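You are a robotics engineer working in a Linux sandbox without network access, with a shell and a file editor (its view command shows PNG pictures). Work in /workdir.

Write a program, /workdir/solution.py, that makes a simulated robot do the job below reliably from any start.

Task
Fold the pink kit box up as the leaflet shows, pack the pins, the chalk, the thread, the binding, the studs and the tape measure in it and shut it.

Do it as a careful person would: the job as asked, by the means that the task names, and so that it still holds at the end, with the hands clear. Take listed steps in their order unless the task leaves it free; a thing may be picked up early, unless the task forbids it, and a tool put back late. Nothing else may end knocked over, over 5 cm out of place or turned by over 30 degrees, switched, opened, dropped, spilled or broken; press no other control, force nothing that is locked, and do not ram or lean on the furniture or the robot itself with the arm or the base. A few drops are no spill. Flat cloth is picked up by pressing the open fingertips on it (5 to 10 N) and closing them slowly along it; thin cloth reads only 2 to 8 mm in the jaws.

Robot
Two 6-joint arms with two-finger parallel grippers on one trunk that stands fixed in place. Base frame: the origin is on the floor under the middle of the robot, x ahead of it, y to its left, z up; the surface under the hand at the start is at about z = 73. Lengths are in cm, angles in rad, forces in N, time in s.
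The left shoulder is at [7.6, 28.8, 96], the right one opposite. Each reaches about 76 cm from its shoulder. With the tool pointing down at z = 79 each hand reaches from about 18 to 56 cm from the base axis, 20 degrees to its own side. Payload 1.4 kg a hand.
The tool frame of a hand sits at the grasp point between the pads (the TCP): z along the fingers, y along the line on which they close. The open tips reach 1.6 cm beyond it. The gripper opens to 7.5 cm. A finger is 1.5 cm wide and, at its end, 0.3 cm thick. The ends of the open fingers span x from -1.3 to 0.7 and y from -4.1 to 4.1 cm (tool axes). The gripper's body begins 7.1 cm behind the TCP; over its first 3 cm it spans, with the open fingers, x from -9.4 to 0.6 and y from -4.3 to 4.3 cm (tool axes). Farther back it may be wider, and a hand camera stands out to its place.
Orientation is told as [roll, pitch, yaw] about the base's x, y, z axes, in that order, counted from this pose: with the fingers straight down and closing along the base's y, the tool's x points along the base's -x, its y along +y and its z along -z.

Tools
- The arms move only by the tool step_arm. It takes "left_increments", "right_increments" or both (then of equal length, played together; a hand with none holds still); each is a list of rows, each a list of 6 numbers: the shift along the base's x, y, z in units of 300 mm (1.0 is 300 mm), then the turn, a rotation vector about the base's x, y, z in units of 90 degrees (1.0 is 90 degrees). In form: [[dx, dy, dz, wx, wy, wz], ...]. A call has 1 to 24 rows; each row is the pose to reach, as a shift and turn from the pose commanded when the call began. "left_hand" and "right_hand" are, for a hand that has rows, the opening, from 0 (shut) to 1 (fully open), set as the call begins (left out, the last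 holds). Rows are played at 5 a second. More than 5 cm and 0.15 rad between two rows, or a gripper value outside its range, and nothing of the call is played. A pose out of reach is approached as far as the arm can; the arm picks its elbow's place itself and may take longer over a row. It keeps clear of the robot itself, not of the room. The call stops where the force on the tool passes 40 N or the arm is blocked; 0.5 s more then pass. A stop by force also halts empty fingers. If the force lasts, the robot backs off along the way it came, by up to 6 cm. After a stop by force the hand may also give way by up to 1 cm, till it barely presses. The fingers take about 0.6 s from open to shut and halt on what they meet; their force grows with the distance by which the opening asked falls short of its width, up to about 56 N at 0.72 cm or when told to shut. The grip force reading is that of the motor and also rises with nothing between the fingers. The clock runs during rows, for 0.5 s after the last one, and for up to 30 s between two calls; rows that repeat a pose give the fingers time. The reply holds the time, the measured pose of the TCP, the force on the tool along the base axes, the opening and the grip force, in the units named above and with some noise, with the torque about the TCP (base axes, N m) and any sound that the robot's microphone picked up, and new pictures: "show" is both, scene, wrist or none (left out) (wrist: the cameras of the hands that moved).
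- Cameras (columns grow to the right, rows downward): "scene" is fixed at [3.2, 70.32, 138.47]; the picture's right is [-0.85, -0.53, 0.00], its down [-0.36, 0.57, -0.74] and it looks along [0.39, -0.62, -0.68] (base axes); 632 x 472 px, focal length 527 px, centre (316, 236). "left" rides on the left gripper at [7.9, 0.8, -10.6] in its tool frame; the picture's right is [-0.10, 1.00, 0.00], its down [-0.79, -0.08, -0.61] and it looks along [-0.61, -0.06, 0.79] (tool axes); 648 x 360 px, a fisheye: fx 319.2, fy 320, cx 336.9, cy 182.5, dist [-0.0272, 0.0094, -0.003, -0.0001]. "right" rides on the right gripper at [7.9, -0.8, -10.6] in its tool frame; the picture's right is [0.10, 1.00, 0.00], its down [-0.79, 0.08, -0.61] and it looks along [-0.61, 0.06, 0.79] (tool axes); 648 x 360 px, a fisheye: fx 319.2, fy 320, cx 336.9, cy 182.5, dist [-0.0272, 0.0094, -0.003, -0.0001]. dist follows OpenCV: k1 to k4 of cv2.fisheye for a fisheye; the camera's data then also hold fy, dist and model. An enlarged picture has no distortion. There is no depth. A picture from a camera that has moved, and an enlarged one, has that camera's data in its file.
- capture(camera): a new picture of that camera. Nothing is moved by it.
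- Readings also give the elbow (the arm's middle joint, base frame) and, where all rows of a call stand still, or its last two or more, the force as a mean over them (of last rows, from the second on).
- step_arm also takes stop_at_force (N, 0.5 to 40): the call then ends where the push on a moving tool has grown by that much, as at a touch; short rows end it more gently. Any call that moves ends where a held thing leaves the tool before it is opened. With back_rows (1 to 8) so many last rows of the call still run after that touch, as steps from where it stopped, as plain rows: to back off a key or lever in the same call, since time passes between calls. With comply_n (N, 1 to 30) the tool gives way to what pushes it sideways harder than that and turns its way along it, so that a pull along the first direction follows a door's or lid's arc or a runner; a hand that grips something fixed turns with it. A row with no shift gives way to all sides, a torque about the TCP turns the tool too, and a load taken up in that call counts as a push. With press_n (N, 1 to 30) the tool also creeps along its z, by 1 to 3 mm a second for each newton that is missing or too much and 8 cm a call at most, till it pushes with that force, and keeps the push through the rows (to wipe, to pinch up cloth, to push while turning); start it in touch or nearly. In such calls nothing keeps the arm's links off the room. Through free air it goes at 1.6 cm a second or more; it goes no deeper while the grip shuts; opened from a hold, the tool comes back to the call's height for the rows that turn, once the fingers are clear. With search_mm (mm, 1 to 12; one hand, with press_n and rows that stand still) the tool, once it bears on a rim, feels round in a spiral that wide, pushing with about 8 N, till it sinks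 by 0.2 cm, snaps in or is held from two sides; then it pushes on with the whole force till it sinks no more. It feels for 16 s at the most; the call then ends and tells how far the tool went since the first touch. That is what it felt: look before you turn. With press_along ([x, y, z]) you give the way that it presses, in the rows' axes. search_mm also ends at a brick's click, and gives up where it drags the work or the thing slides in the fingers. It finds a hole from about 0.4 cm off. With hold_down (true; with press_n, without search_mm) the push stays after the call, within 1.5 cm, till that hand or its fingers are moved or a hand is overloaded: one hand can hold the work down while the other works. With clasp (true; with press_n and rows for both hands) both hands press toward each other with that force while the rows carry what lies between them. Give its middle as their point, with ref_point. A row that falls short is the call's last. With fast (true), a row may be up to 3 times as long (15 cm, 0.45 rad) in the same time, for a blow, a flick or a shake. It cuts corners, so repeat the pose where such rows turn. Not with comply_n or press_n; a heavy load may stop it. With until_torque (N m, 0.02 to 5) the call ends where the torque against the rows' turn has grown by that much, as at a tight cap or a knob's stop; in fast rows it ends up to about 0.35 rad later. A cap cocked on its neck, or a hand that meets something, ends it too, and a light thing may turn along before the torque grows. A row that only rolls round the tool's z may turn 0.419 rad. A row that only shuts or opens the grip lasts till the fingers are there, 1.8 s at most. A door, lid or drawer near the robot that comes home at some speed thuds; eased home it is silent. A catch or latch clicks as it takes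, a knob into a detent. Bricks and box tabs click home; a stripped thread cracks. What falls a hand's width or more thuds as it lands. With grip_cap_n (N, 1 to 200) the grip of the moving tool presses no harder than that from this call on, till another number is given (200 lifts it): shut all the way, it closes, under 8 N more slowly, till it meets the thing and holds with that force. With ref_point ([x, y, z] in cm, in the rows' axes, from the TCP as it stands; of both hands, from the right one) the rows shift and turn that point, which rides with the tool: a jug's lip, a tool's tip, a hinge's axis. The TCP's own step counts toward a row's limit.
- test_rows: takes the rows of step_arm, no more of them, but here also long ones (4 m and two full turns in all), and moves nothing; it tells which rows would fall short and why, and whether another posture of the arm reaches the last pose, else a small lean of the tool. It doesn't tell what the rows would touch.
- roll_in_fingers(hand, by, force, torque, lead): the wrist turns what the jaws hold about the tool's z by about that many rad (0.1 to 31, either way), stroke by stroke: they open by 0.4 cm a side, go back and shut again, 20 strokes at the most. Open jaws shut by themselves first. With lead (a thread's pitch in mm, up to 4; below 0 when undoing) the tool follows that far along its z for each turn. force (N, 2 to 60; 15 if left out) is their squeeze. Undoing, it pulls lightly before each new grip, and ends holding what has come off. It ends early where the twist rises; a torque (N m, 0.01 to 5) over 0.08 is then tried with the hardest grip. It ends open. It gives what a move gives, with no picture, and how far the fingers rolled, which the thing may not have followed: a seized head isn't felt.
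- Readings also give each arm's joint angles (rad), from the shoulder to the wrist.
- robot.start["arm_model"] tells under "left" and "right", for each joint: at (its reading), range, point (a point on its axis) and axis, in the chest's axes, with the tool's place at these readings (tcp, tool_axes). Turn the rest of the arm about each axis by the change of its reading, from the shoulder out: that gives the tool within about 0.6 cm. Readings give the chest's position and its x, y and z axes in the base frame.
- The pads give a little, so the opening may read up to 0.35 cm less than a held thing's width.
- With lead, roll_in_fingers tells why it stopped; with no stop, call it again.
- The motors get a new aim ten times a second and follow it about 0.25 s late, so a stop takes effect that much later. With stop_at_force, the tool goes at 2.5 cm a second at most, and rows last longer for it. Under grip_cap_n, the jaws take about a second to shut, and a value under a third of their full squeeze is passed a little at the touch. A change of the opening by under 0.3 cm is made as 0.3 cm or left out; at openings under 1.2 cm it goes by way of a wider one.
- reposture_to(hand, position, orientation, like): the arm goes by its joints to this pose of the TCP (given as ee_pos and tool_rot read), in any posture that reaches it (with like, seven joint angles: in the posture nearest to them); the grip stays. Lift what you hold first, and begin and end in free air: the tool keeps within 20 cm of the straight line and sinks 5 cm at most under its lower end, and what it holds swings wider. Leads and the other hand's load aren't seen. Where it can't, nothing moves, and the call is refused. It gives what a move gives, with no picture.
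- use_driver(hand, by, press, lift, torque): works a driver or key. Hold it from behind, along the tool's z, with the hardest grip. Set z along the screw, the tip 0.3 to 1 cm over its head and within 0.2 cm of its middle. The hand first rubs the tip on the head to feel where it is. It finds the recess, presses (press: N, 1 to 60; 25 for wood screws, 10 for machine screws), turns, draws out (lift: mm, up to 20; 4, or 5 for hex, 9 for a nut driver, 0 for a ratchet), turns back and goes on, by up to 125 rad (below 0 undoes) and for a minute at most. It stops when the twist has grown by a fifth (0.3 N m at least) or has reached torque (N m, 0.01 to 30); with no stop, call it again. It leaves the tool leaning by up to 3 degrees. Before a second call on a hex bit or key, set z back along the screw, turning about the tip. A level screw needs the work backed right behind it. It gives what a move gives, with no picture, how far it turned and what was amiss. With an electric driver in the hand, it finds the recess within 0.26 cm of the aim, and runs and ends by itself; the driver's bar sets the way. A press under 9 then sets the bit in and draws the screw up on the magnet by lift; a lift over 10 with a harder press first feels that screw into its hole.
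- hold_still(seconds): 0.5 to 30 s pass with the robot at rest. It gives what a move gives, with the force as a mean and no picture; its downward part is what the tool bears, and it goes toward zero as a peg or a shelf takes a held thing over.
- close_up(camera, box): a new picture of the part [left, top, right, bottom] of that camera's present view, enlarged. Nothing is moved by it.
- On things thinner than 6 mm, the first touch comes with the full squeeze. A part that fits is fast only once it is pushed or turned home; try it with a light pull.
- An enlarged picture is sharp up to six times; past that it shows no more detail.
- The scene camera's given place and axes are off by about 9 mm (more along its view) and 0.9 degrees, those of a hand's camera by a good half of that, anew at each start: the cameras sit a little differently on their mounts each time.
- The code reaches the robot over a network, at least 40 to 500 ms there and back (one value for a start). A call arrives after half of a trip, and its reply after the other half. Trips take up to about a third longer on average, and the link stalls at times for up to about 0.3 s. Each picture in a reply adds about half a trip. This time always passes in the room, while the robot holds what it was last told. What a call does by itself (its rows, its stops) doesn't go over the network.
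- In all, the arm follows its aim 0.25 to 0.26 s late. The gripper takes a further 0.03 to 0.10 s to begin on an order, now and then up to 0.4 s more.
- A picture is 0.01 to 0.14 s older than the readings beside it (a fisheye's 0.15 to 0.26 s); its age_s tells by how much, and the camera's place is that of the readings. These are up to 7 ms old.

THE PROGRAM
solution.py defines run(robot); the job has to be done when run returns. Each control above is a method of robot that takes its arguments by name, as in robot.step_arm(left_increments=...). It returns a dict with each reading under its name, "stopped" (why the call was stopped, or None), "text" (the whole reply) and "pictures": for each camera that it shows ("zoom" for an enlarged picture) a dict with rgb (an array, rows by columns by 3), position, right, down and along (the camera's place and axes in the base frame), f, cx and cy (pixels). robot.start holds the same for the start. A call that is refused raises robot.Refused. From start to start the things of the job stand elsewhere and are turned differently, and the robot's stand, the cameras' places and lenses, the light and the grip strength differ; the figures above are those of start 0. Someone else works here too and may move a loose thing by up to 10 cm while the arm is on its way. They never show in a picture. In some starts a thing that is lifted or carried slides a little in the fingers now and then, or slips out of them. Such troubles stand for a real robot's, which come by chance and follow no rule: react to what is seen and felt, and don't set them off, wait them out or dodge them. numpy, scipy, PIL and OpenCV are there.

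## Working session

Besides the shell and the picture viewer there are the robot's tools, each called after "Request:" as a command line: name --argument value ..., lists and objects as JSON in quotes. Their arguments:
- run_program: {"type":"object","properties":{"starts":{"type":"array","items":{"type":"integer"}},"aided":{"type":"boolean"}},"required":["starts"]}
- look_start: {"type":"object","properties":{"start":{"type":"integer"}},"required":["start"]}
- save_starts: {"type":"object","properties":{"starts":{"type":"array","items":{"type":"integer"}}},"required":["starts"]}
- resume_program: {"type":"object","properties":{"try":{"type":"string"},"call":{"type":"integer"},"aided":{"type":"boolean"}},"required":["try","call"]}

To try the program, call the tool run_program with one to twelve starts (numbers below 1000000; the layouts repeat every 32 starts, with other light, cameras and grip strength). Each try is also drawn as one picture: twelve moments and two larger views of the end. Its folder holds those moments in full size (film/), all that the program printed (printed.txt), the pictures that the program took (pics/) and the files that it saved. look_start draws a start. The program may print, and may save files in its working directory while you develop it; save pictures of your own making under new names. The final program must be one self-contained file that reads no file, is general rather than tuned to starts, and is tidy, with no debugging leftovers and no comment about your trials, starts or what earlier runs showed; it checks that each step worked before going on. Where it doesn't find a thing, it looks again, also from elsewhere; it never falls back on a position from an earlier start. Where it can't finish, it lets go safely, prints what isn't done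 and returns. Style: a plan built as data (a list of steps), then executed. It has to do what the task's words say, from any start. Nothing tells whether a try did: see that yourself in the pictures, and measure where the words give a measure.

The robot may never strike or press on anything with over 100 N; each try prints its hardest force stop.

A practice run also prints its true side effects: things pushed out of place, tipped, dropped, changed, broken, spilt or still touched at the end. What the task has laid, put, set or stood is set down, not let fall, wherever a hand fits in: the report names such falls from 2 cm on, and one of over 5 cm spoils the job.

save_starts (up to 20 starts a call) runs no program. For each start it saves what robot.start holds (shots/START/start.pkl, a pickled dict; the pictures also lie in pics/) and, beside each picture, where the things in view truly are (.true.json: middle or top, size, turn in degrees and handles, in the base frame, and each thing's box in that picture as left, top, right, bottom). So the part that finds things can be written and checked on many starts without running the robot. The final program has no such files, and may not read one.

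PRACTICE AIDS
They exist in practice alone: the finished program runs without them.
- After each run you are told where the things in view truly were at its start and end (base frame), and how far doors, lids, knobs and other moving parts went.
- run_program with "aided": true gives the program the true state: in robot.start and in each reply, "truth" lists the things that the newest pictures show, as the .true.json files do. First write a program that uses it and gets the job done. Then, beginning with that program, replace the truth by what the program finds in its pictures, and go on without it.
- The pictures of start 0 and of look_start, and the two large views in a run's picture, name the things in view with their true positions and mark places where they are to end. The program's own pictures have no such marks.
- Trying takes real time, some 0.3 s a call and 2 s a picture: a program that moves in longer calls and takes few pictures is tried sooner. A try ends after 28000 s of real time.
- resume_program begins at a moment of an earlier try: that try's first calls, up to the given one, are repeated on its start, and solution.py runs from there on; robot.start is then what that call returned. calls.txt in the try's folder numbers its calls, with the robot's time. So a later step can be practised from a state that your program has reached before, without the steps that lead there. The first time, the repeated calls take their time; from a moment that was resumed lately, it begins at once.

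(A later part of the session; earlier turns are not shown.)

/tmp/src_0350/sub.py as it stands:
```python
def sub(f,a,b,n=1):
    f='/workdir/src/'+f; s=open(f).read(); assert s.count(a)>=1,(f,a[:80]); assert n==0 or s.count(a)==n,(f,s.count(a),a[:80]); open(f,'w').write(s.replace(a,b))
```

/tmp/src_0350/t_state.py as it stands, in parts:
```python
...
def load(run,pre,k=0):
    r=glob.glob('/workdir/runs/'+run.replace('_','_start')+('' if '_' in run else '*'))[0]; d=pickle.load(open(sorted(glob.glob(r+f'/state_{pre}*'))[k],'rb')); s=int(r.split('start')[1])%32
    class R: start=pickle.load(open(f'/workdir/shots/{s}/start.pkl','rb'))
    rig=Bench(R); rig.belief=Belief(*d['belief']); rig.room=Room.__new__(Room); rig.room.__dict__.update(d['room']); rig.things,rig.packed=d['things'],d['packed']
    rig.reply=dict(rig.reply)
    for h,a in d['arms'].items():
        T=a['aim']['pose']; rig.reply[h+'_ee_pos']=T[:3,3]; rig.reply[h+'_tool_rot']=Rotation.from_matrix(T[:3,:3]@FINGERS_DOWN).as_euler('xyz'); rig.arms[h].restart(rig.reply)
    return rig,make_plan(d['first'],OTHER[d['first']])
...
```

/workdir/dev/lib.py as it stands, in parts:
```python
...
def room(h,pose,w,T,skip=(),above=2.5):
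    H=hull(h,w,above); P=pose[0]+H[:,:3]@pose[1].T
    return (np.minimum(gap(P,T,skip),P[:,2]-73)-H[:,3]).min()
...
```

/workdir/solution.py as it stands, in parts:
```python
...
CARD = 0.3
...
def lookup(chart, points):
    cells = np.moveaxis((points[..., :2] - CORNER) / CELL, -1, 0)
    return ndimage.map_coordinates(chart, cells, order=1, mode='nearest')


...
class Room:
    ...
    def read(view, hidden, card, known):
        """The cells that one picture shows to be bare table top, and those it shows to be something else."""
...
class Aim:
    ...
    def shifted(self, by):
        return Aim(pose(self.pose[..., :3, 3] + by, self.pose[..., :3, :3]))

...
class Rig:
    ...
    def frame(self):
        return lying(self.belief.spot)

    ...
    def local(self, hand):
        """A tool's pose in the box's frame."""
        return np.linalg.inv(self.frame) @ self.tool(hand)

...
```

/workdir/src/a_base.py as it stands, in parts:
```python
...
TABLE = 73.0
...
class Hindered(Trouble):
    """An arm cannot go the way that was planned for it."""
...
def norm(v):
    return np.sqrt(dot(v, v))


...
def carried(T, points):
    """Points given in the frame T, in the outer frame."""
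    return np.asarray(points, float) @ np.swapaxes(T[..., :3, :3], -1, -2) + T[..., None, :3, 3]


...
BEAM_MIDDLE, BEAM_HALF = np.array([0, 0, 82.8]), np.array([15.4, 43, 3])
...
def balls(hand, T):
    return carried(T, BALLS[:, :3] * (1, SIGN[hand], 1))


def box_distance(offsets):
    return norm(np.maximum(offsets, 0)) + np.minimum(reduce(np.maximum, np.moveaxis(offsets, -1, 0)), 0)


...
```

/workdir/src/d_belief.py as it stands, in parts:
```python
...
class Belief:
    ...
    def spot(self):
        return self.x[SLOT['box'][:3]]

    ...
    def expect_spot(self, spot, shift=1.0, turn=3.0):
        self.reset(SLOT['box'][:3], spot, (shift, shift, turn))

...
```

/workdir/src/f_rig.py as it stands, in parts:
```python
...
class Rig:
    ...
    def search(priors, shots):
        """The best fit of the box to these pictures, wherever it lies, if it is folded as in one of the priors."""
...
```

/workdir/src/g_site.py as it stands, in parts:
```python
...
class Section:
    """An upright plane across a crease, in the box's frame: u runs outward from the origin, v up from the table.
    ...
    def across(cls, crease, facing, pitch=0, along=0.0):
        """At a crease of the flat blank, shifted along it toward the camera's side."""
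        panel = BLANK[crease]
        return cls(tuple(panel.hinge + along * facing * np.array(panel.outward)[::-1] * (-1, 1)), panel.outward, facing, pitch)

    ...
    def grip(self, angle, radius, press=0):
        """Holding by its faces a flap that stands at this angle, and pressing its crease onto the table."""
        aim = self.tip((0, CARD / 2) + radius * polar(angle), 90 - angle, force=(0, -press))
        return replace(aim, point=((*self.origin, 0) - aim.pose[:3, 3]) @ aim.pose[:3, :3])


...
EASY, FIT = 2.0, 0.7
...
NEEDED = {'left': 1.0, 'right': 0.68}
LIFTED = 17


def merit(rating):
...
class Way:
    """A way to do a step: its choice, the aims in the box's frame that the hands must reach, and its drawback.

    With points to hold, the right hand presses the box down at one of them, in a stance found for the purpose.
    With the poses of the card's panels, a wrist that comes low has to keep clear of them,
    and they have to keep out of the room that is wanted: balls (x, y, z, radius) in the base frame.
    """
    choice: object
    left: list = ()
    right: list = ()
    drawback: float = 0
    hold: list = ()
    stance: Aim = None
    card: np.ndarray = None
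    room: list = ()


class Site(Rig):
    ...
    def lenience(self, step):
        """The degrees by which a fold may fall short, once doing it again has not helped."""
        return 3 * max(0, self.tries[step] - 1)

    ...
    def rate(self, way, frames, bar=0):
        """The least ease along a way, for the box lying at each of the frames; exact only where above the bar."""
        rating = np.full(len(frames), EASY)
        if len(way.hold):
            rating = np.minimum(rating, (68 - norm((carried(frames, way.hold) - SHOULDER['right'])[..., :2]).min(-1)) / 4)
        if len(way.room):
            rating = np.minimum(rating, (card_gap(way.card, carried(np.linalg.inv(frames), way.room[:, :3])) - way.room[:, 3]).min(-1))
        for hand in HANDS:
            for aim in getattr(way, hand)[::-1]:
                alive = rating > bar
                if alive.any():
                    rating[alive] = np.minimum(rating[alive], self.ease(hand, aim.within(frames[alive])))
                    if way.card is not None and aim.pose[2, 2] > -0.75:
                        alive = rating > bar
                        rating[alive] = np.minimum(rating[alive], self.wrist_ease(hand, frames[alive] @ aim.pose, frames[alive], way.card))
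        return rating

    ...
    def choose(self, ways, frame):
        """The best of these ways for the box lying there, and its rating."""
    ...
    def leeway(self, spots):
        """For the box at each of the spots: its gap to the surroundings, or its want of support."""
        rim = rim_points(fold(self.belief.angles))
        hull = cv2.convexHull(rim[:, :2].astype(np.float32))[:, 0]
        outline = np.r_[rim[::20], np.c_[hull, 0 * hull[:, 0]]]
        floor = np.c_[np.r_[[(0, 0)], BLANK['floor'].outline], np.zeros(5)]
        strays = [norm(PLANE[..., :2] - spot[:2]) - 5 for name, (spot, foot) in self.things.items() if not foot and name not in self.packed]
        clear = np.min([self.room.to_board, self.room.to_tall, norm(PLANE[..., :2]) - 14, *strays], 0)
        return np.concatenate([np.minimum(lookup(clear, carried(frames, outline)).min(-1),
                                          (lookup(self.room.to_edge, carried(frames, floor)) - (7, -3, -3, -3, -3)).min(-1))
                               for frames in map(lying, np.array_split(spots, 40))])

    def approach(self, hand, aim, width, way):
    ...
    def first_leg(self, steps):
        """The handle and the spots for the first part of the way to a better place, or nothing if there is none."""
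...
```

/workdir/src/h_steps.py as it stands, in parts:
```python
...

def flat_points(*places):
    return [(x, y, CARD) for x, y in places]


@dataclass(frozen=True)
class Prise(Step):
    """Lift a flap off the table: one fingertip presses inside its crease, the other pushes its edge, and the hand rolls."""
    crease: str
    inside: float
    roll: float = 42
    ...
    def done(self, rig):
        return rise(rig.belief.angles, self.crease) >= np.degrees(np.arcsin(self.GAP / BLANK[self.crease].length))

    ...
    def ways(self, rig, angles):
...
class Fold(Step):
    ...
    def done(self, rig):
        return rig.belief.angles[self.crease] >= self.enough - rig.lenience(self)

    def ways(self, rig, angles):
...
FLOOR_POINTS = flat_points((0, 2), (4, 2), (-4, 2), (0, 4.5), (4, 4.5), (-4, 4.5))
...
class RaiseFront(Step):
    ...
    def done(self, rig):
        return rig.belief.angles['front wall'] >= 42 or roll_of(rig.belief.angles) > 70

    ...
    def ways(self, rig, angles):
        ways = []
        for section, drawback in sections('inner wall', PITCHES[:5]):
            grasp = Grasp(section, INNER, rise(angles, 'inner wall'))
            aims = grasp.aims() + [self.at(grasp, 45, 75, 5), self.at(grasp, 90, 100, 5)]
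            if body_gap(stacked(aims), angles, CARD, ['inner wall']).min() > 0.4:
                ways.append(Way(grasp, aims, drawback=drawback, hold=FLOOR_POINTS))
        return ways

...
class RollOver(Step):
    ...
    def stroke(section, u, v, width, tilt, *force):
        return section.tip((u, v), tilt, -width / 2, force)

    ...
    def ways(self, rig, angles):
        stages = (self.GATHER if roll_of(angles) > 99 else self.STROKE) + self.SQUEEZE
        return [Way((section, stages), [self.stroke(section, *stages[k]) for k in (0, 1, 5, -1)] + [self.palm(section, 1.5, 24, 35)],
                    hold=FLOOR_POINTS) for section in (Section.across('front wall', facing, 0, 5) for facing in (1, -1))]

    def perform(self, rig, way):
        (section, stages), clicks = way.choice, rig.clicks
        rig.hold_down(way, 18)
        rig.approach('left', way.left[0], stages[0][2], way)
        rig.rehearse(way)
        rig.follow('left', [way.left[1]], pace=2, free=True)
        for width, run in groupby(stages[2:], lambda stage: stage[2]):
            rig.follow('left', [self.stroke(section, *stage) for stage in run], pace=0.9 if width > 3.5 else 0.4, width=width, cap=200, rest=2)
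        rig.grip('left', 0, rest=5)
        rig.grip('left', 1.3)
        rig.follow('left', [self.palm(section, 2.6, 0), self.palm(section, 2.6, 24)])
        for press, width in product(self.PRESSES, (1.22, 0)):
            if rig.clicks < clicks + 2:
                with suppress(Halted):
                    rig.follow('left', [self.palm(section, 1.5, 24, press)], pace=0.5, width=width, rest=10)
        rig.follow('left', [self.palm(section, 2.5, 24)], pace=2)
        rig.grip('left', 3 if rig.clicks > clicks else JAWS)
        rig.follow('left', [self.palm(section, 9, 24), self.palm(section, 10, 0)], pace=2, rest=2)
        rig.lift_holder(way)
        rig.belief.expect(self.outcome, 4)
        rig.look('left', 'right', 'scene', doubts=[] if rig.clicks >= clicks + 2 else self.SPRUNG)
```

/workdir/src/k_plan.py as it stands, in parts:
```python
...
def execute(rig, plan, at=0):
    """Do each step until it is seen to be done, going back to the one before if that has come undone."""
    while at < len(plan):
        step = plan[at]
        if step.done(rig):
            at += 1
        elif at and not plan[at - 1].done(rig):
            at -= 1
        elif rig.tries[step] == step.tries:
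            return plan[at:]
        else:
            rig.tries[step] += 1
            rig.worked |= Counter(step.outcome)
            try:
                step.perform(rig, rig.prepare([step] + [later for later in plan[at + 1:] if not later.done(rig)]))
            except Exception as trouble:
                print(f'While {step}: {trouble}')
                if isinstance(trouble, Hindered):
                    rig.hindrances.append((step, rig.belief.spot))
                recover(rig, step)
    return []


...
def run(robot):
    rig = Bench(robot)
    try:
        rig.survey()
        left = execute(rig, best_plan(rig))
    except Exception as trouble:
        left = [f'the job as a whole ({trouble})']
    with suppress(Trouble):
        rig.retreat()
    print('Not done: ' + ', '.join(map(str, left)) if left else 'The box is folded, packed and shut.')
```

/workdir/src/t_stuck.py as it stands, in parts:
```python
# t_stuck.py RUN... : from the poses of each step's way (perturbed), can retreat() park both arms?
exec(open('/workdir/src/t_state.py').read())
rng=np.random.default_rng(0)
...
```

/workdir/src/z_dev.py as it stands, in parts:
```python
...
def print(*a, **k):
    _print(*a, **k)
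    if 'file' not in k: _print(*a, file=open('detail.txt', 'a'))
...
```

View /tmp/a.png

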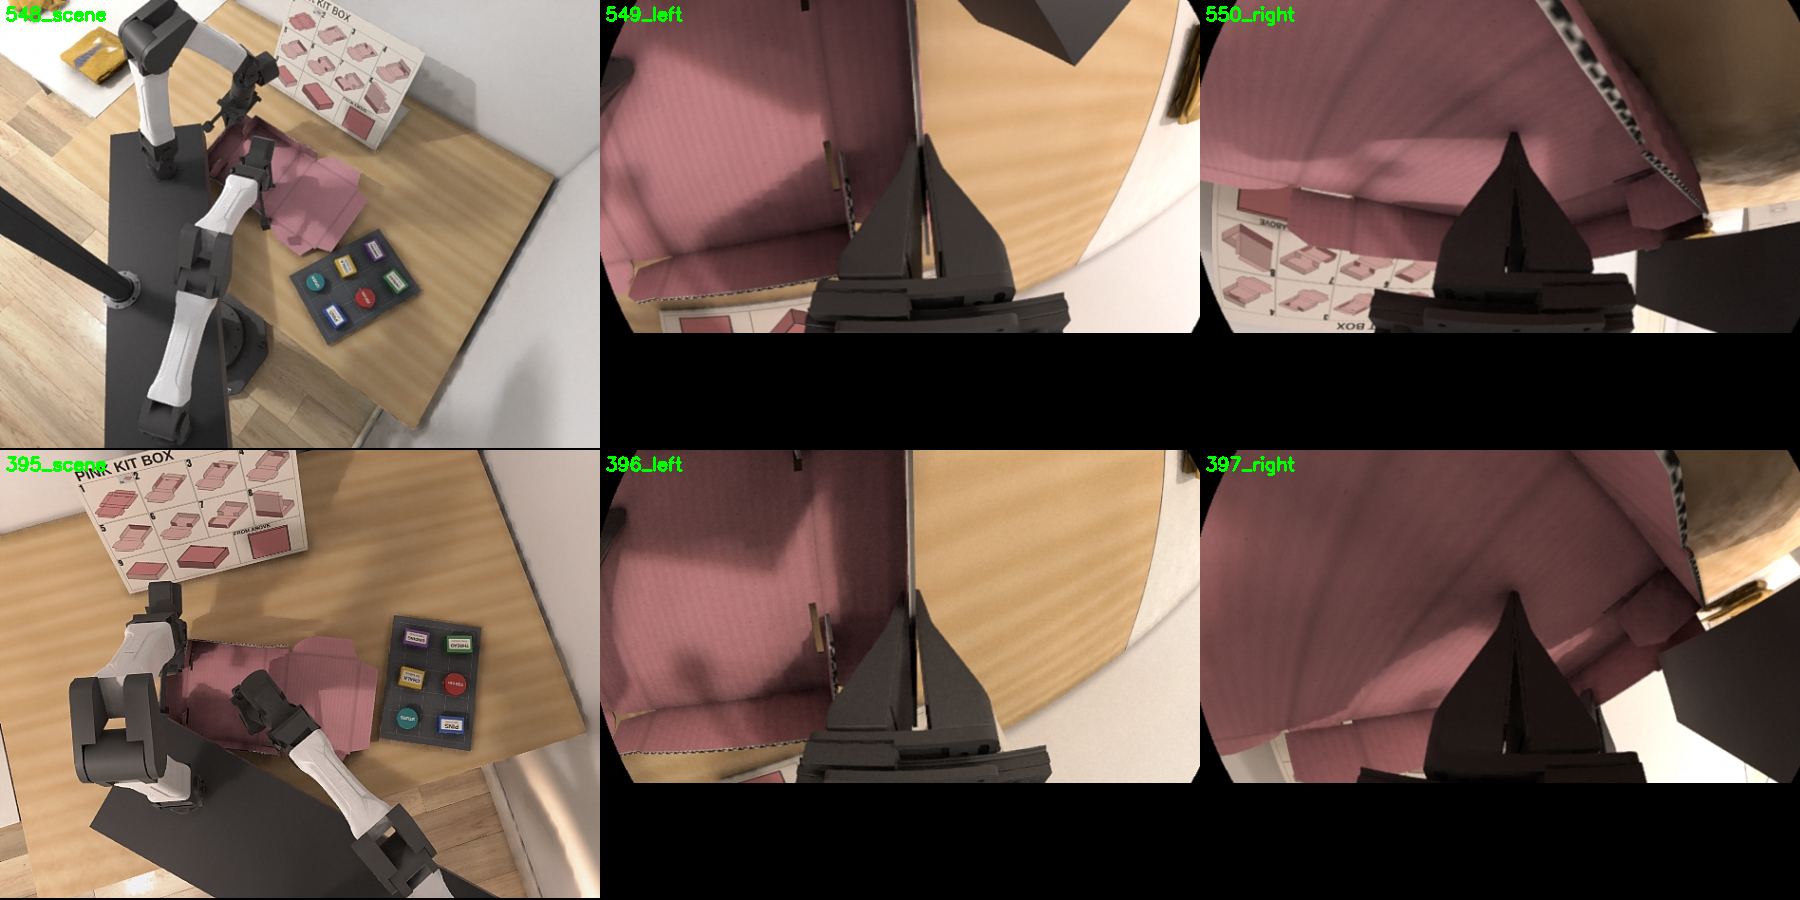

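```bash
cd /workdir && sed -n 1,400p src/a_base.py
```

```text
"""Fold the pink kit box, pack the six things into it and shut it.

Lengths are in cm, forces in N, and angles in degrees except for the arms' joints.
A pose is a 4 x 4 matrix; most functions also take stacks of them.
"""
import re
from collections import Counter
from contextlib import suppress
from copy import copy
from dataclasses import dataclass, field, replace
from functools import cached_property, lru_cache, reduce
from itertools import groupby, product

import cv2
import numpy as np
from scipy import ndimage, sparse
from scipy.optimize import least_squares
from scipy.sparse.csgraph import dijkstra
from scipy.spatial.transform import Rotation

TABLE = 73.0
HANDS = ('left', 'right')
SIGN = {'left': 1, 'right': -1}
OTHER = {'left': 'right', 'right': 'left'}
X, Y, UP = np.eye(3)


class Trouble(Exception):
    """A step went wrong and has to be looked at again."""


class Halted(Trouble):
    """An arm met too much resistance."""


class Hindered(Trouble):
    """An arm cannot go the way that was planned for it."""


# ---------------------------------------------------------------- geometry

def dot(a, b):
    return np.einsum('...i,...i->...', a, b)


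def norm(v):
    return np.sqrt(dot(v, v))


def unit(v):
    return v / (norm(v)[..., None] + 1e-12)


def polar(angle):
    return np.stack([np.cos(np.radians(angle)), np.sin(np.radians(angle))], -1)


def wrap(angle):
    return (angle + 180) % 360 - 180


def turned(rotvec):
    return Rotation.from_rotvec(rotvec).as_matrix()


def rot(axis, angle):
    return turned(np.radians(angle) * np.asarray(axis, float))


def pose(place, axes):
    place, axes = np.asarray(place, float), np.asarray(axes, float)
    result = np.zeros(np.broadcast_shapes(place.shape[:-1], axes.shape[:-2]) + (4, 4))
    result[..., :3, :3], result[..., :3, 3], result[..., 3, 3] = axes, place, 1
    return result


def axes_of(z, x):
    """Axes with the given z, and with x as near as it can be to the given one."""
    z = unit(np.asarray(z, float))
    x = unit(x - z * dot(x, z)[..., None])
    return np.stack([x, np.cross(z, x), z], -1)


def lying(spot):
    """The pose of something that lies on the table at (x, y, yaw)."""
    spot = np.asarray(spot, float)
    (c, s), zero = np.moveaxis(polar(spot[..., 2]), -1, 0), 0 * spot[..., 0]
    return pose(np.stack([spot[..., 0], spot[..., 1], zero + TABLE], -1),
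                axes_of(np.stack([zero, zero, zero + 1], -1), np.stack([c, s, zero], -1)))


def carried(T, points):
    """Points given in the frame T, in the outer frame."""
    return np.asarray(points, float) @ np.swapaxes(T[..., :3, :3], -1, -2) + T[..., None, :3, 3]


def twisted(T, twist):
    """The pose T shifted by twist[:3] and turned about its own origin by twist[3:]."""
    return pose(T[..., :3, 3] + twist[..., :3], turned(twist[..., 3:]) @ T[..., :3, :3])


def twist_to(start, end):
    turn = end[..., :3, :3] @ np.swapaxes(start[..., :3, :3], -1, -2)
    return np.concatenate([end[..., :3, 3] - start[..., :3, 3], Rotation.from_matrix(turn).as_rotvec()], -1)


# ---------------------------------------------------------------- the arms

SHOULDER = {hand: np.array([6.0, 30.0 * SIGN[hand], 96.0]) for hand in HANDS}
NECK, UPPER, FORE, WRIST, HAND, CRANK = 2.0, 26.4, 25.22, 7.4, 16.65, 4.35
ELBOW_BEND = 0.24
TIP = 1.6
JAWS = 7.5
LIMITS = np.array([[-2.58, 3.02], [-1.536, 2.059], [0.36, 3.054], [-1.536, 1.536], [0.035, 3.107], [-2.059, 2.059]]).T
STIFFNESS = np.array([8000, 8000, 8000, 1000, 1000, 1000.0])
FRICTION = np.radians([0.13, 0.33, 0.3, 0.25, 0.2, 0.28])
LINK_MASS = np.array([1.47, 0.98, 0.47, 0.4, 0.75])
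BENDING = np.array([0, -0.5, 1, -0.5, 0, 0])
MAX_LEAN = 8.7
FINGERS_DOWN = np.diag([-1.0, 1.0, -1.0])

# Balls (x, y, z, radius) in the tool frame that wrap the open gripper, its wrist and its camera.
BALLS = np.array([(x, s * y, z, r) for s in (1, -1) for x, y, z, r in (
    (0, 4, 0.4, 1.6), (-1, 4, -3, 2.5), (-0.8, 4.7, -5.9, 2.8), (-4.6, 4.4, -4.8, 2.7), (-7.9, 4.95, -6.65, 2.5))]
    + [(-CRANK, 0, -9, 4.5), (-CRANK, 0, -13, 3.3), (-CRANK, 0, -HAND, 3.4),
       (8.6, 0.8, -12.4, 2.2), (4.8, 0, -12.4, 1.7), (1, 0, -13, 1.8)])
BEAM_MIDDLE, BEAM_HALF = np.array([0, 0, 82.8]), np.array([15.4, 43, 3])


def joints(hand, T):
    """The joint angles that put the tool at T; out of reach, the elbow's lies beyond its limit."""
    x, z = T[..., :3, 0], T[..., :3, 2]
    wrist = T[..., :3, 3] - HAND * z - CRANK * x - SHOULDER[hand]
    ahead = unit(wrist * (1, 1, 0))
    across = np.cross(UP, ahead)
    sideways = dot(z, across)
    link = unit(z - across * sideways[..., None])
    end = wrist - WRIST * link
    out, up = dot(end, ahead) - NECK, end[..., 2]
    span = np.hypot(out, up) + 1e-9
    upper = np.arctan2(up, out) + np.arccos(np.clip((UPPER ** 2 + span ** 2 - FORE ** 2) / (2 * UPPER * span), -1, 1))
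    fore = np.arctan2(up - UPPER * np.sin(upper), out - UPPER * np.cos(upper))
    pitch = np.arctan2(link[..., 2], dot(link, ahead))
    pitch = np.where(pitch > 1.6, pitch - 2 * np.pi, pitch)
    x0 = np.cross(across, link)
    return np.stack([-SIGN[hand] * np.arctan2(ahead[..., 1], ahead[..., 0]), np.pi / 2 - upper,
                     ELBOW_BEND + upper - fore, fore - pitch - ELBOW_BEND,
                     np.pi / 2 + SIGN[hand] * np.arcsin(np.clip(sideways, -1, 1)),
                     -SIGN[hand] * np.arctan2(dot(x, np.cross(z, x0)), dot(x, x0))], -1)


def chain(hand, q):
    """The tool's pose, and a point and the axis of each joint, at the joint angles q."""
    s, q = SIGN[hand], np.moveaxis(q, -1, 0)[..., None]
    ahead = X * np.cos(q[0]) - s * Y * np.sin(q[0])
    across = np.cross(UP, ahead)
    pitches = np.pi / 2 - np.cumsum([q[1], q[2] - ELBOW_BEND, q[3] + ELBOW_BEND], 0)
    upper, fore, link = ahead * np.cos(pitches) + UP * np.sin(pitches)
    points = SHOULDER[hand] + np.cumsum([0 * ahead, NECK * ahead, UPPER * upper, FORE * fore, WRIST * link, 0 * ahead], 0)
    z = link * np.sin(q[4]) - s * across * np.cos(q[4])
    x0 = np.cross(across, link)
    x = x0 * np.cos(q[5]) - s * np.cross(z, x0) * np.sin(q[5])
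    axes = [0 * ahead - s * UP, across, across, across, -s * x0, -s * z]
    return pose(points[5] + HAND * z + CRANK * x, axes_of(z, x)), np.stack(list(points), -2), np.stack(axes, -2)


PARKED = {hand: chain(hand, np.array([0.0, -0.2, 1.75, 0.85, np.pi / 2, 0]))[0] for hand in HANDS}


def leaned(hand, q, point, force):
    """The joint angles to command so that the soft arm, held at q, presses with this force at this point.

    Also how far beyond the tool the whole force takes the command; no more than MAX_LEAN of that is given.
    """
    T, points, axes = chain(hand, q)
    give = dot(np.cross(axes, point[..., None, :] - points), force[..., None, :]) / STIFFNESS
    shift = norm(chain(hand, q + give)[0][..., :3, 3] - T[..., :3, 3])
    return q + give * np.minimum(1, MAX_LEAN / (shift + 1e-9))[..., None], shift


def balls(hand, T):
    return carried(T, BALLS[:, :3] * (1, SIGN[hand], 1))


def box_distance(offsets):
    return norm(np.maximum(offsets, 0)) + np.minimum(reduce(np.maximum, np.moveaxis(offsets, -1, 0)), 0)


def trunk_gap(hand, T):
    """The gap between the gripper and the robot's beam and shoulders."""
    at = balls(hand, T)
    beam = box_distance(abs(at - BEAM_MIDDLE) - BEAM_HALF)
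    shoulder = box_distance(np.stack([np.hypot(at[..., 0] - 7, abs(at[..., 1]) - 30) - 5.8, abs(at[..., 2] - 96) - 10], -1))
    return (np.minimum(beam, shoulder) - BALLS[:, 3]).min(-1)


def off_the_trunk(hand, T):
    """The pose T, shifted away from the trunk if the robot would refuse it as too near."""
    for _ in range(3):
        gap, *beside = trunk_gap(hand, twisted(T, 0.1 * np.eye(4, 6, -1)))
        T = twisted(T, np.r_[unit(np.array(beside) - gap) * max(0, 0.6 - gap), 0, 0, 0])
    return T


def joint_room(q):
    return np.minimum(q - LIMITS[0], LIMITS[1] - q).min(-1)


def within_limits(q):
    """Joint angles that the arm can take; an elbow that is too straight bends without tilting the hand."""
    q = q + max(0, LIMITS[0, 2] + 0.005 - q[2]) * BENDING
    return np.clip(q, LIMITS[0] + 0.005, LIMITS[1] - 0.005)


MOTOR = 3.3
ARM_RADII = np.r_[BALLS[:, 3], MOTOR, MOTOR, np.full(14, 3.6)]


def motor_balls(hand, points, axes):
    """The middles of the balls that wrap the motor standing out from the wrist, given the arm's joints."""
    return points[..., 4:5, :] + SIGN[hand] * axes[..., 4:5, :] * np.array([[4.5], [7]])


def arm_balls(hand, T):
    """The middles of the balls that wrap the whole arm; their sizes are ARM_RADII."""
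    _, points, axes = chain(hand, joints(hand, T))
    stops = np.r_[np.linspace(1.1, 1.85, 6), np.linspace(2, 3, 7), 3.5]
    links = np.maximum(0, 1 - abs(stops[:, None] - np.arange(6))) @ points
    return np.concatenate([balls(hand, T), motor_balls(hand, points, axes), links], -2)


def arms_gap(hand, T, other_T):
    """The gap between one arm with its tool at T and the other with its tool at other_T."""
    own, other = arm_balls(hand, T), arm_balls(OTHER[hand], other_T)
    return (norm(own[..., None, :] - other[..., None, :, :]) - ARM_RADII[:, None] - ARM_RADII).min((-1, -2))


def finger_slice(height, width, count=2):
    """Points on the inner and outer faces of both fingers, so far above their tips."""
    back = np.interp(height, (0, 1.05, 3.25, 5.2, 6.2, 6.65), (-0.65, -1.35, -3.35, -5.35, -7.35, -9.4))
    return np.array([[(x, s * (width / 2 + y), TIP - height) for x in np.linspace(back, 0.6, count)
                      for y in (0, 0.25 + 0.344 * min(height, 6.7))] for s in (1, -1)])


@lru_cache
def gripper_skin(width):
    """Points (x, y, z, radius) on the gripper, opened this wide, from 2.5 cm above its tips on."""
    skin = [(*point, 0) for height, count in ((3, 4), (4, 4), (5, 5), (5.8, 6), (6.65, 8), (7.8, 8))
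            for point in finger_slice(height, width, count).reshape(-1, 3)]
    skin += [(x, y, TIP - h, 0) for x in np.linspace(-9.4, 0.6, 7) for y in np.linspace(-4.4, 4.4, 5) for h in (8.4, 10.3)]
    skin += [(-CRANK, 0, TIP - h, 3) for h in (13, 16, 19, 22)] + [(x, 0, -12.2, 1) for x in (0, 1.5, 3, 4.5, 6)]
    return np.array(skin + [(8.3, 0, -12, 2.6)])
```

```bash
cd /workdir; cat src/j_lid.py; grep -n "FRONT\|BEAM\|room=" src/[a-k]_*.py | grep -v "^src/j_"; grep -n "def lookup" -A8 src/e_room.py; grep -n "def rim_points" -B1 -A22 src/b_box.py
```

```text
# ---------------------------------------------------------------- shutting the lid

def lid_point(total, along=LID):
    """A point on the lid, as (y, z) of the box, when lid and back wall share this angle as they do of themselves."""
    return (HALF_WIDTH, CARD / 2) + WALL * polar(np.interp(total, (0, 60, 105), (0, 48, 90))) + along * polar(total)


def lid_angles(total):
    wall = float(np.interp(total, (0, 60, 105), (0, 48, 90)))
    return {'back wall': wall, 'lid': total - wall}


def behind(facing, x=0):
    return Section((x, 0), (0, 1), facing)


def before(facing, x=0):
    return Section((x, 0), (0, -1), facing)


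@dataclass(frozen=True)
class SquareEars(Step):
    """Turn a back ear that has been brushed outward square again, for it would pin the back wall down."""
    tries = 6
    TO = 100

    def __str__(self):
        return 'squaring the back ears'

    @staticmethod
    def worst(angles):
        return min('left back ear', 'right back ear', key=angles.get)

    def done(self, rig):
        angles = rig.belief.angles
        return angles[self.worst(angles)] >= 83 - rig.lenience(self) or angles['back wall'] > 15

    def ways(self, rig, angles):
        ear = Ear(self.worst(angles))
        return [Way((ear, facing), ear.aims(angles, facing, self.TO)) for facing in (-1, 1)]

    def perform(self, rig, way):
        ear, facing = way.choice
        rig.approach('left', way.left[0], 3, way)
        ear.turn(rig, facing, self.TO, 89, 2)
        rig.look('left')


@dataclass(frozen=True)
class CreaseLid(Step):
    """Lift the lid by its flap, then push it upright from behind, while the other hand presses on what is packed."""
    tries = 3
    outcome = {'back wall': 50, 'lid': 15}
    halfway = [lid_angles(total) for total in (0, 25, 50, 75)]

    def __str__(self):
        return 'raising the back wall'

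    def done(self, rig):
        return rise(rig.belief.angles, 'lid') >= 55

    @staticmethod
    def lifting(grasp, total):
        flap = total + grasp.rest + 4
        return replace(grasp.section, origin=(0, 0)).tip(lid_point(total) + grasp.radius * polar(flap), 90 - flap)

    @staticmethod
    def pushing(section, total, back=0.0):
        """The flank of the shut fingers against the lid's edge, their tips well behind the lid."""
        tilt = np.interp(total, (16, 40, 100, 180), (15, 25, 35, 10))
        flank, depth = max(total, 109 - tilt), np.interp(total, (16, 25, 85, 120), (4.5, 5.7, 3.4, 4))
        return section.tip(lid_point(total) - depth * polar(flank) + (0.4 + back) * polar(flank - 90), tilt)

    def ways(self, rig, angles):
        """Only such as leave the box where it can be shut, for it is hard to move once the lid is up."""
        ways = []
        for shut, pitch in product(Shut().ways(rig, angles), (0, 15, -15, 30, -30)):
            section = shut.choice[0]
            grasp = Grasp(Section.across('lid flap', section.facing, pitch), FLAP, angles['lid flap'])
            aims = [self.pushing(section, 20, 1.5), self.pushing(section, 120), self.pushing(section, 62, 3).backed(6),
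                    self.lifting(grasp, 66)]
            press = before(-section.facing, THINGS['studs'].slot[0]).tip((-THINGS['studs'].slot[1], 2.1), 28, force=(0, -10))
            if body_gap(stacked(grasp.aims()), angles, CARD, ['lid', 'lid flap']).min() > 0.1:
                ways.append(Way((section, grasp), shut.left + grasp.aims() + aims, shut.right + [press.shifted(7 * UP), press],
                                abs(pitch) / 100, stance=press.shifted(0)))
        return ways

    def perform(self, rig, way):
        section = way.choice[0]
        rig.hold_down(way, 10)
        if rise(rig.belief.angles, 'lid') < 16:
            self.lift(rig, way)
        total = rise(rig.belief.angles, 'lid')
        if total < 16:
            raise Trouble('the lid has not come up')
        start = self.pushing(section, total, 1.5)
        rig.fly('left', start.shifted(9 * UP + 2 * Y).within(rig.frame).pose, 0)
        rig.follow('left', [start.shifted(3 * UP + Y), start], pace=2, free=True)
        rig.follow('left', [self.pushing(section, angle) for angle in np.linspace(total, 120, 24)], pace=1)
        rig.wait(12)
        rig.follow('left', [self.pushing(section, angle) for angle in np.linspace(120, 62, 10)], pace=2)
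        rig.follow('left', [self.pushing(section, 62, 3), self.pushing(section, 62, 3).backed(6)], pace=2)
        rig.lift_holder(way)
        rig.belief.expect(self.outcome, 8)
        rig.look('right', 'scene', doubts=[lid_angles(total)])

    def lift(self, rig, way):
        rig.approach('left', way.choice[1].above(), 3.3, way)
        if not SquareEars().done(rig):
            raise Trouble('a back ear stands out')
        grasp = replace(way.choice[1], rest=rig.belief.angles['lid flap'])
        grasp.take(rig)
        rig.follow('left', [self.lifting(grasp, total) for total in np.linspace(0, 66, 12)])
        rig.wait(15)
        rig.follow('left', [self.lifting(grasp, total) for total in np.linspace(66, 30, 6)])
        rig.grip('left', 3)
        rig.follow('left', [self.lifting(grasp, 30).backed(6)], pace=2, rest=2)
        rig.belief.expect(lid_angles(28))
        rig.look('left', 'scene', doubts=[lid_angles(0)])


@dataclass(frozen=True)
class Shut(Step):
    """The left hand brings the lid over; the right straddles its front edge, bends the flap in and presses it home."""
    tries = 4
    outcome = {'back wall': 89, 'lid': 91, 'lid flap': 86}
    SPRUNG = [{'back wall': wall, 'lid': lid, 'lid flap': 50} for wall, lid in ((55, 48), (83, 62), (86, 78))]
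    halfway = [outcome, *SPRUNG, lid_angles(75), lid_angles(100)]
    KEPT = 153
    # The lid's and the flap's angle, and how far down the flap the outer fingertip is.
    TUCK = (66, 66, 3.4), (66, 82, 3.2), (66, 96, 3), (67, 106, 2.9), (69, 109, 2.8), (73, 108, 2.8), (78, 107, 2.7)

    def __str__(self):
        return 'shutting the lid'

    def done(self, rig):
        return rise(rig.belief.angles, 'lid') > 173

    @staticmethod
    def keeping(section, total, force=0):
        """The open jaws with one tip on the lid and the other behind the back wall."""
        tip = lid_point(total, 6.3) + 0.4 * polar(total - 90)
        tilt = min(52, np.degrees(np.arccos(min(1, (8.55 - tip[0]) / JAWS)))) if total > 120 else 52
        return section.tip(tip, tilt, -JAWS / 2, force * polar(total + 90))

    def entering(self, section, total):
        return self.keeping(section, total).backed(4).shifted(3 * Y)

    @staticmethod
    def on_lid(lid, back=2.5):
        return (-HALF_WIDTH, WALL + CARD / 2) + (LID - back) * polar(90 - lid) + CARD / 2 * polar(180 - lid)

    def pressing(self, section, lid, tilt, width):
        return section.tip(self.on_lid(lid), tilt, -width / 2)

    def straddling(self, section, lid, flap, radius):
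        """One fingertip on the lid and the other on the flap: the aim and the opening."""
        tip = self.on_lid(lid, 0) + radius * polar(90 - lid - flap) + CARD / 2 * (polar(180 - lid - flap) - polar(180 - lid))
        across = tip - self.on_lid(lid)
        return section.tip(tip, -np.degrees(np.arctan2(across[1], across[0])), norm(across) / 2), norm(across)

    def ways(self, rig, angles):
        ways = []
        for facing in (1, -1):
            back, front = behind(facing), before(-facing, facing)
            left = [self.entering(back, 50), self.keeping(back, 50), self.keeping(back, 110, 4), self.keeping(back, self.KEPT, 4)]
            right = [front.tip((10.3, 9), 50), front.tip((8.5, 3.9), 50), self.pressing(front, 54, 15, JAWS).shifted(3 * UP),
                     self.straddling(front, *self.TUCK[3])[0], self.pressing(front, 94, 0, 5)]
            ways.append(Way((back, front), left, right))
        return ways

    def perform(self, rig, way):
        back, front = way.choice
        self.bring_over(rig, way)
        self.tuck(rig, front)
        rig.wait(15)
        kept, pressed = self.keeping(back, self.KEPT), self.pressing(front, 91, 0, rig.width('right'))
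        rig.follow('left', [kept.shifted(Y + 2 * UP), kept.shifted(4 * Y + 9 * UP)], pace=1.5)
        rig.follow('right', [pressed.shifted(3 * UP), pressed.shifted(13 * UP - 3 * Y)], pace=1.5)
        rig.wait(5)
        rig.belief.expect(self.outcome, 4)
        rig.belief.loosen(0.5, 1, 0)
        rig.look('right', 'left', 'scene', doubts=self.SPRUNG)

    def bring_over(self, rig, way):
        """Push the lid over, with the right hand's fingers before the front wall so that the box does not slide."""
        back, front = way.choice
        rig.approach('right', way.right[0], 0, way)
        rig.follow('right', [front.tip((10.3, 3.9), 50)], pace=2, free=True)
        rig.follow('right', [way.right[1]], pace=0.7)
        total = min(rise(rig.belief.angles, 'lid') - 6, 130)
        rig.fly('left', self.entering(back, total).within(rig.frame).pose, JAWS)
        rig.follow('left', [self.keeping(back, total)], pace=1.5)
        rig.follow('left', [self.keeping(back, angle, np.interp(angle, (65, 100), (0, 3))) for angle in np.linspace(total, self.KEPT, 24)])
        rig.follow('right', [front.tip((12.3, 5), 50), front.tip((16.3, 14), 30)], pace=2)
        rig.follow('right', [way.right[2].shifted(-6 * Y), way.right[2]], width=JAWS, free=True)
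        rig.belief.expect({'back wall': 90, 'lid': self.KEPT - 90})
        rig.look('right', 'scene')

    def tuck(self, rig, front):
        """The box gives way with the left hand's tip behind it, and the right hand makes up for that and for its own lag."""
        lag = 0 * UP

        def steer(aim, width):
            give = carried(rig.local('left'), [(0, s * JAWS / 2, TIP) for s in (1, -1)])[:, 1].max() + 0.1 - HALF_WIDTH
            aim = aim.shifted(np.clip(give, 0, 2) * Y)
            rig.follow('right', [aim.shifted(lag)], pace=0.5, width=width, cap=200, rest=2)
            miss = (aim.pose - rig.local('right'))[:3, 3]
            lag[:] = np.clip(lag + 0.9 * miss, -2, 2)
            return -miss[2]

        rig.follow('right', [self.pressing(front, lid, tilt, JAWS) for lid, tilt in np.linspace((54, 15), (66, 10), 4)], pace=1.5)
        steer(*self.straddling(front, 66, min(rig.belief.angles['lid flap'], 60) - 10, 3.5))
        for stage in self.TUCK:
            aim, width = self.straddling(front, *stage)
            steer(aim, width)
        if steer(*self.straddling(front, 82, 101, 1.8)) > 0.9:
            raise Trouble('the flap has come down on the front wall')
        lag[:] = 0
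        for lid, tilt, width in ((85, 8, 3.6), (88, 0, 5), (91, 0, 5), (91, 0, 5)):
            steer(self.pressing(front, lid, tilt, width), width)
src/a_base.py:127:BEAM_MIDDLE, BEAM_HALF = np.array([0, 0, 82.8]), np.array([15.4, 43, 3])
src/a_base.py:192:    beam = box_distance(abs(at - BEAM_MIDDLE) - BEAM_HALF)
src/e_room.py:29:FRONT = 28
src/e_room.py:147:        edge = tall & (PLANE[..., 0] < FRONT) & (abs(PLANE[..., 1]) < 42)
src/e_room.py:166:        far = (labels > 0) & (PLANE[..., 0] > FRONT)
src/g_site.py:323:        return spots, cost[:count] + 8 * np.maximum(0, 4 - leeway) + 20 * np.maximum(0, FRONT + 1 - spots[:, 0]), came
src/i_pack.py:237:                ways.append(Way((hold, spots[k], put), drawback=(1.5 - ease) / 4 + away[k] / 300, card=fold(angles), room=room))
58:def lookup(chart, points):
59-    cells = np.moveaxis((points[..., :2] - CORNER) / CELL, -1, 0)
60-    return ndimage.map_coordinates(chart, cells, order=1, mode='nearest')
61-
62-
63-def outlines(frames):
64-    return [carried(T, [(*corner, 0) for corner in BLANK[name].outline]) for T, name in zip(frames, PANELS)]
65-
66-
95-
96:def rim_points(frames, chosen=slice(None)):
97-    T = frames[RIM_PANEL[chosen]]
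98-    return dot(T[:, :3, :3], RIMS[chosen, None, 1:4]) + T[:, :3, 3]
99-
100-
101-def hits_pink(frames, origin, rays):
102-    """Whether each ray first meets a printed face of the card, rather than a cut edge or nothing."""
103-    depth, pink = np.full(len(rays), np.inf), np.zeros(len(rays), bool)
104-    for T, faces in zip(frames, FACES):
105-        normals = faces[:, :3] @ T[:3, :3].T
106-        rate = rays @ normals.T + 1e-12
107-        reach = (faces[:, 3] - normals @ (origin - T[:3, 3])) / rate
108-        entries = np.where(rate < 0, reach, -np.inf)
109-        near = entries.max(1)
110-        hit = (near < np.where(rate < 0, np.inf, reach).min(1)) & (near > 0) & (near < depth)
111-        depth[hit], pink[hit] = near[hit], faces[entries[hit].argmax(1), 4] == 0
112-    return pink
113-
114-
115-def card_gap(frames, points, skip=()):
116-    """How far points are from the nearest panel."""
117-    gaps = []
118-    for T, name in zip(frames, PANELS):
```

```bash
cd /workdir && python3 - <<'E'
import numpy as np,glob,re,os
def gap(x,y,a):
    c,s=np.cos(np.radians(a)),np.sin(np.radians(a)); P=np.array([(sx*10.35,v) for sx in(1,-1) for v in np.linspace(-15.5,-7.5,9)])
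    Q=P@np.array([[c,s],[-s,c]])+(x,y); o=abs(Q)-(15.4,43); return (np.linalg.norm(np.maximum(o,0),axis=1)+np.minimum(o.max(1),0)).min()
rows=[]
for d in sorted(glob.glob('runs/1[012]*_start*/detail.txt')):
    on=False;last=None
    for l in open(d):
        if '== 7 ' in l: on=True
        elif '== ' in l: on=False
        m=re.search(r'see (\w+) .*\((-?\d+),(-?\d+),(-?\d+)\) e\[\s*(\S+)\s+(\S+)\s+(\S+?)\s*\]',l)
        if on and m:
            b=np.array(m.groups()[1:4],float); e=np.array(m.groups()[4:],float)
            if m[1]=='l': last=b,e
            if m[1]=='lr' and last is not None:
                f=re.search(r'fw=\S+/(-?\d+)',l); rows.append((round(gap(*(last[0]-last[1])),1),round(gap(*last[0]),1),f[1] if f else 'same',d.split('/')[1])); last=None
rows.sort()
print('true gap, believed gap, front wall at rest after the pull')
for r in rows[:36]: print(*r)
print(len(rows),'pulls; the rest:',sorted(int(r[2]) for r in rows[36:] if r[2]!='same')[:5])
E
```

```text
true gap, believed gap, front wall at rest after the pull
-6.0 -5.0 5 102_start100
-5.9 -5.0 5 127_start324
-5.1 -4.0 5 121_start196
-4.9 -4.0 4 121_start196
-4.9 -4.0 5 121_start164
-4.7 -4.5 5 127_start356
-4.7 -3.8 4 127_start420
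-4.1 -3.6 20 127_start356
-3.2 -2.9 28 127_start356
-2.7 -2.4 32 127_start356
-1.9 -1.1 22 102_start68
-1.6 -1.1 21 100_start68
-1.4 -0.2 47 127_start420
-1.3 -0.2 40 100_start100
-1.2 -0.8 45 102_start68
-1.1 -0.2 same 100_start100
-1.0 -0.9 48 100_start68
-0.8 -0.1 same 100_start100
-0.7 -0.0 same 100_start100
-0.7 -0.0 same 100_start100
0.2 1.0 44 127_start292
0.5 1.4 49 122_start164
0.6 1.2 51 121_start164
1.1 1.1 48 120_start162
1.9 3.1 52 127_start388
2.1 2.8 50 122_start228
3.1 2.6 48 110_start119
3.3 4.1 50 121_start196
3.6 4.4 51 120_start164
4.7 5.7 52 102_start100
5.1 5.8 50 104_start114
5.3 6.1 51 127_start196
5.7 5.1 51 122_start179
6.4 6.0 51 104_start107
6.4 6.6 49 121_start170
6.5 6.7 48 122_start175
99 pulls; the rest: [44, 46, 47, 47, 47]
```

```bash
cd /workdir/src && python3 - <<'E'
from sub import sub
sub('a_base.py','''def trunk_gap(hand, T):
    """The gap between the gripper and the robot's beam and shoulders."""
    at = balls(hand, T)
    beam = box_distance(abs(at - BEAM_MIDDLE) - BEAM_HALF)
''','''def beam_gap(points):
    """How far points are from the robot's beam, which passes low over the table."""
    return box_distance(abs(points - BEAM_MIDDLE) - BEAM_HALF)


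def trunk_gap(hand, T):
    """The gap between the gripper and the robot's beam and shoulders."""
    at = balls(hand, T)
''')
sub('a_base.py','np.minimum(beam, shoulder)','np.minimum(beam_gap(at), shoulder)')
sub('g_site.py','''    and they have to keep out of the room that is wanted: balls (x, y, z, radius) in the base frame.
''','''    and they have to keep out of the room that is wanted: balls (x, y, z, radius) in the base frame.
    Card that rises high passes through the swept points, which have to keep clear of the robot's beam.
''')
sub('g_site.py','''    room: list = ()
''','''    room: list = ()
    swept: list = ()
''')
sub('g_site.py','''        if len(way.room):
''','''        if len(way.swept):
            rating = np.minimum(rating, beam_gap(carried(frames, way.swept)).min(-1) - BEAM_MARGIN)
        if len(way.room):
''')
sub('g_site.py','LIFTED = 17\n','LIFTED = 17\nBEAM_MARGIN = 1.3\n')
sub('g_site.py','''        return np.concatenate([np.minimum(lookup(clear, carried(frames, outline)).min(-1),
                                          (lookup(self.room.to_edge, carried(frames, floor)) - (7, -3, -3, -3, -3)).min(-1))
                               for frames in map(lying, np.array_split(spots, 40))])
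''','''        high = rim[rim[:, 2] > 6.3][::4]
        return np.concatenate([np.min([lookup(clear, carried(frames, outline)).min(-1),
                                       beam_gap(carried(frames, high)).min(-1, initial=np.inf) - BEAM_MARGIN,
                                       (lookup(self.room.to_edge, carried(frames, floor)) - (7, -3, -3, -3, -3)).min(-1)], 0)
                               for frames in map(lying, np.array_split(spots, 40))])
''')
sub('h_steps.py','''def flat_points(*places):
    return [(x, y, CARD) for x, y in places]
''','''def flat_points(*places):
    return [(x, y, CARD) for x, y in places]


def sweep(front, back):
    """The outline, at the height of the robot's beam, of the room that card needs which swings up over this stretch of the box."""
    corners = np.array([(x, y, BEAM_MIDDLE[2] - TABLE) for x, y in ((-10.4, front), (10.4, front), (10.4, back), (-10.4, back))])
    return np.linspace(corners, np.roll(corners, 1, 0), 6, endpoint=False).reshape(-1, 3)
''')
sub('h_steps.py',"drawback=drawback, hold=FLOOR_POINTS))","drawback=drawback, hold=FLOOR_POINTS, swept=sweep(-15, -7))")
sub('h_steps.py',"swept=sweep(-15, -7))\n","swept=sweep(-15, -7)))\n")
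sub('h_steps.py',"""                    hold=FLOOR_POINTS) for section in (Section.across('front wall', facing, 0, 5) for facing in (1, -1))]""",
"""                    hold=FLOOR_POINTS, swept=sweep(-14, -4))
                for section in (Section.across('front wall', facing, 0, 5) for facing in (1, -1))]""")
sub('h_steps.py',"['front wall'] >= 42 or","['front wall'] >= 42 - rig.lenience(self) or")
sub('h_steps.py',"""        rig.grip('left', 0, rest=5)
        rig.grip('left', 1.3)
""","""        if (self.stroke(section, *stages[-1]).pose - rig.local('left'))[1, 3] > 2.2:
            raise Hindered('the fingers have not come over the front wall')
        rig.grip('left', 0, rest=5)
        rig.grip('left', 1.3)
""")
sub('j_lid.py',"abs(pitch) / 100, stance=press.shifted(0)))","abs(pitch) / 100, stance=press.shifted(0), swept=shut.swept))")
sub('j_lid.py',"ways.append(Way((back, front), left, right))","ways.append(Way((back, front), left, right, swept=sweep(-8, 30)))")
sub('k_plan.py',"            return plan[at:]\n","            return list(dict.fromkeys(str(later) for later in plan[at:] if not later.done(rig)))\n")
sub('k_plan.py',"', '.join(map(str, left))","', '.join(left)")
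sub('k_plan.py','''going back to the one before if that has come undone."""''','''going back to the one before if that has come undone. Return what is left."""''')
E
./build.sh; cp ../bak/final_123.py ../solution.py; diff <(cat ../bak/098/[a-k]_*.py) <(cat [a-k]_*.py) | grep -c '^[<>]'
cat > /tmp/st.py <<'E'
exec(open('/workdir/src/t_state.py').read())
import os
from multiprocessing import Pool
def one(run):
    out=run
    for i in (7,8,38,39):
        try:
            rig,plan=load(run,f'{i:02d}',-1); w=plan[i].ways(rig,rig.belief.angles)[0]
            out+=f' {beam_gap(carried(rig.frame,w.swept)).min():.1f}'
        except Exception as e: out+=f' -'
    return out
runs=[os.path.basename(d).replace('_start','_') for d in sorted(glob.glob('/workdir/runs/12[0-2]_start*')+glob.glob('/workdir/runs/127_start*'))]
with Pool(4) as p: print(' | '.join(p.imap(one,runs)))
E
python3 /tmp/st.py
```

```text
2691 ../solution.py
44
120_145 11.9 12.0 - - | 120_147 6.4 6.4 - - | 120_153 13.1 13.1 - - | 120_154 13.2 13.5 - - | 120_155 12.5 12.6 - - | 120_156 13.0 13.1 - - | 120_157 12.7 13.1 - - | 120_158 11.4 11.4 - - | 120_159 12.2 12.2 - - | 120_160 12.7 12.9 - - | 120_162 1.7 1.8 - - | 120_164 4.7 20.2 - - | 121_153 12.4 12.5 9.2 9.2 | 121_161 11.5 11.2 4.8 4.8 | 121_163 11.0 2.8 - - | 121_164 1.0 20.3 - - | 121_165 12.0 12.2 3.9 4.0 | 121_166 7.4 7.6 7.6 7.7 | 121_167 9.4 10.2 16.3 16.3 | 121_168 13.0 12.8 6.4 6.4 | 121_169 13.2 13.1 11.1 10.6 | 121_170 6.9 7.1 6.0 5.9 | 121_194 9.1 8.5 3.1 3.0 | 121_196 3.8 3.4 1.9 1.8 | 122_163 12.1 9.1 3.9 4.0 | 122_164 1.1 0.9 2.8 2.7 | 122_171 7.9 8.0 - - | 122_172 12.8 12.6 7.8 7.4 | 122_173 12.7 12.9 9.0 9.0 | 122_174 12.6 12.1 9.7 9.3 | 122_175 6.5 6.8 8.3 8.3 | 122_176 12.7 12.1 4.1 4.3 | 122_177 7.3 7.5 6.3 6.3 | 122_178 11.1 11.0 9.1 9.1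 | 122_179 5.6 5.1 3.7 3.8 | 122_228 2.2 2.0 0.4 3.0 | 127_196 5.5 19.2 - - | 127_292 0.8 3.8 - - | 127_324 13.7 20.5 - - | 127_356 14.0 20.7 - - | 127_388 3.2 3.0 - - | 127_420 -0.0 23.3 - -
```

```bash
cd /workdir/src && cat > /tmp/st2.py <<'E'
exec(open('/workdir/src/t_state.py').read())
from multiprocessing import Pool
def one(a):
    run,i=a
    rig,plan=load(run,f'{i:02d}',0); out=f'{run} step {i} at {rig.belief.spot.round(0)}'; t=time.process_time()
    for _ in range(5):
        r,w=rig.choose(plan[i].ways(rig,rig.belief.angles),rig.frame)
        if r>=FIT: break
        try: leg=rig.first_leg(plan[i:])
        except Trouble as e: out+=f' {e}'; break
        if not leg: break
        out+=f' -> {leg[1][-1].round(0)}'; rig.belief.expect_spot(leg[1][-1])
    r8=rig.choose(plan[8].ways(rig,{**rig.belief.angles,**plan[7].outcome}),rig.frame)[0]
    return out+f' r{r:.1f} r8 {r8:.1f} cpu{time.process_time()-t:.0f}'
with Pool(4) as p:
    for o in p.imap(one,[(r,7) for r in '127_292 127_324 127_356 127_388 127_420 127_196 122_164 122_228 120_162 122_179 121_194 122_172'.split()]): print(o)
E
time python3 /tmp/st2.py
```

```text
127_292 step 7 at [ 33.  29. 369.] -> [ 27.  43. 495.] -> [ 29.  35. 537.] r0.4 r8 0.6 cpu11
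127_324 step 7 at [ 33.  29. 368.] -> [ 27.  43. 512.] -> [ 29.  35. 536.] r0.7 r8 0.5 cpu8
127_356 step 7 at [ 32.  31. 373.] -> [ 28.  43. 487.] -> [ 30.  33. 529.] r0.9 r8 0.9 cpu10
127_388 step 7 at [32. 30. 13.] -> [ 28.  42. 151.] -> [ 28.  34. 175.] r0.9 r8 0.8 cpu7
127_420 step 7 at [ 34.  29. 365.] -> [ 30.  41. 509.] -> [ 28.  35. 539.] r0.7 r8 0.8 cpu6
127_196 step 7 at [ 35.  25. 365.] there is no place at which it can be done r0.0 r8 0.0 cpu3
122_164 step 7 at [32. 31. 18.] -> [ 26.  43. 150.] -> [ 30.  33. 168.] r0.9 r8 1.0 cpu9
122_228 step 7 at [ 34.  37. 195.] -> [ 30.  35. 171.] r0.7 r8 0.7 cpu7
120_162 step 7 at [ 34.  31. 166.] -> [ 30.  31. 184.] r1.1 r8 0.8 cpu3
122_179 step 7 at [ 36.  34. 186.] -> [ 30.  30. 174.] r1.2 r8 1.0 cpu7
121_194 step 7 at [ 33.  30. 166.] r0.7 r8 1.2 cpu0
122_172 step 7 at [ 38.  27. 174.] r1.2 r8 1.1 cpu1
real	0m36.852s
user	1m10.852s
sys	0m0.583s
```

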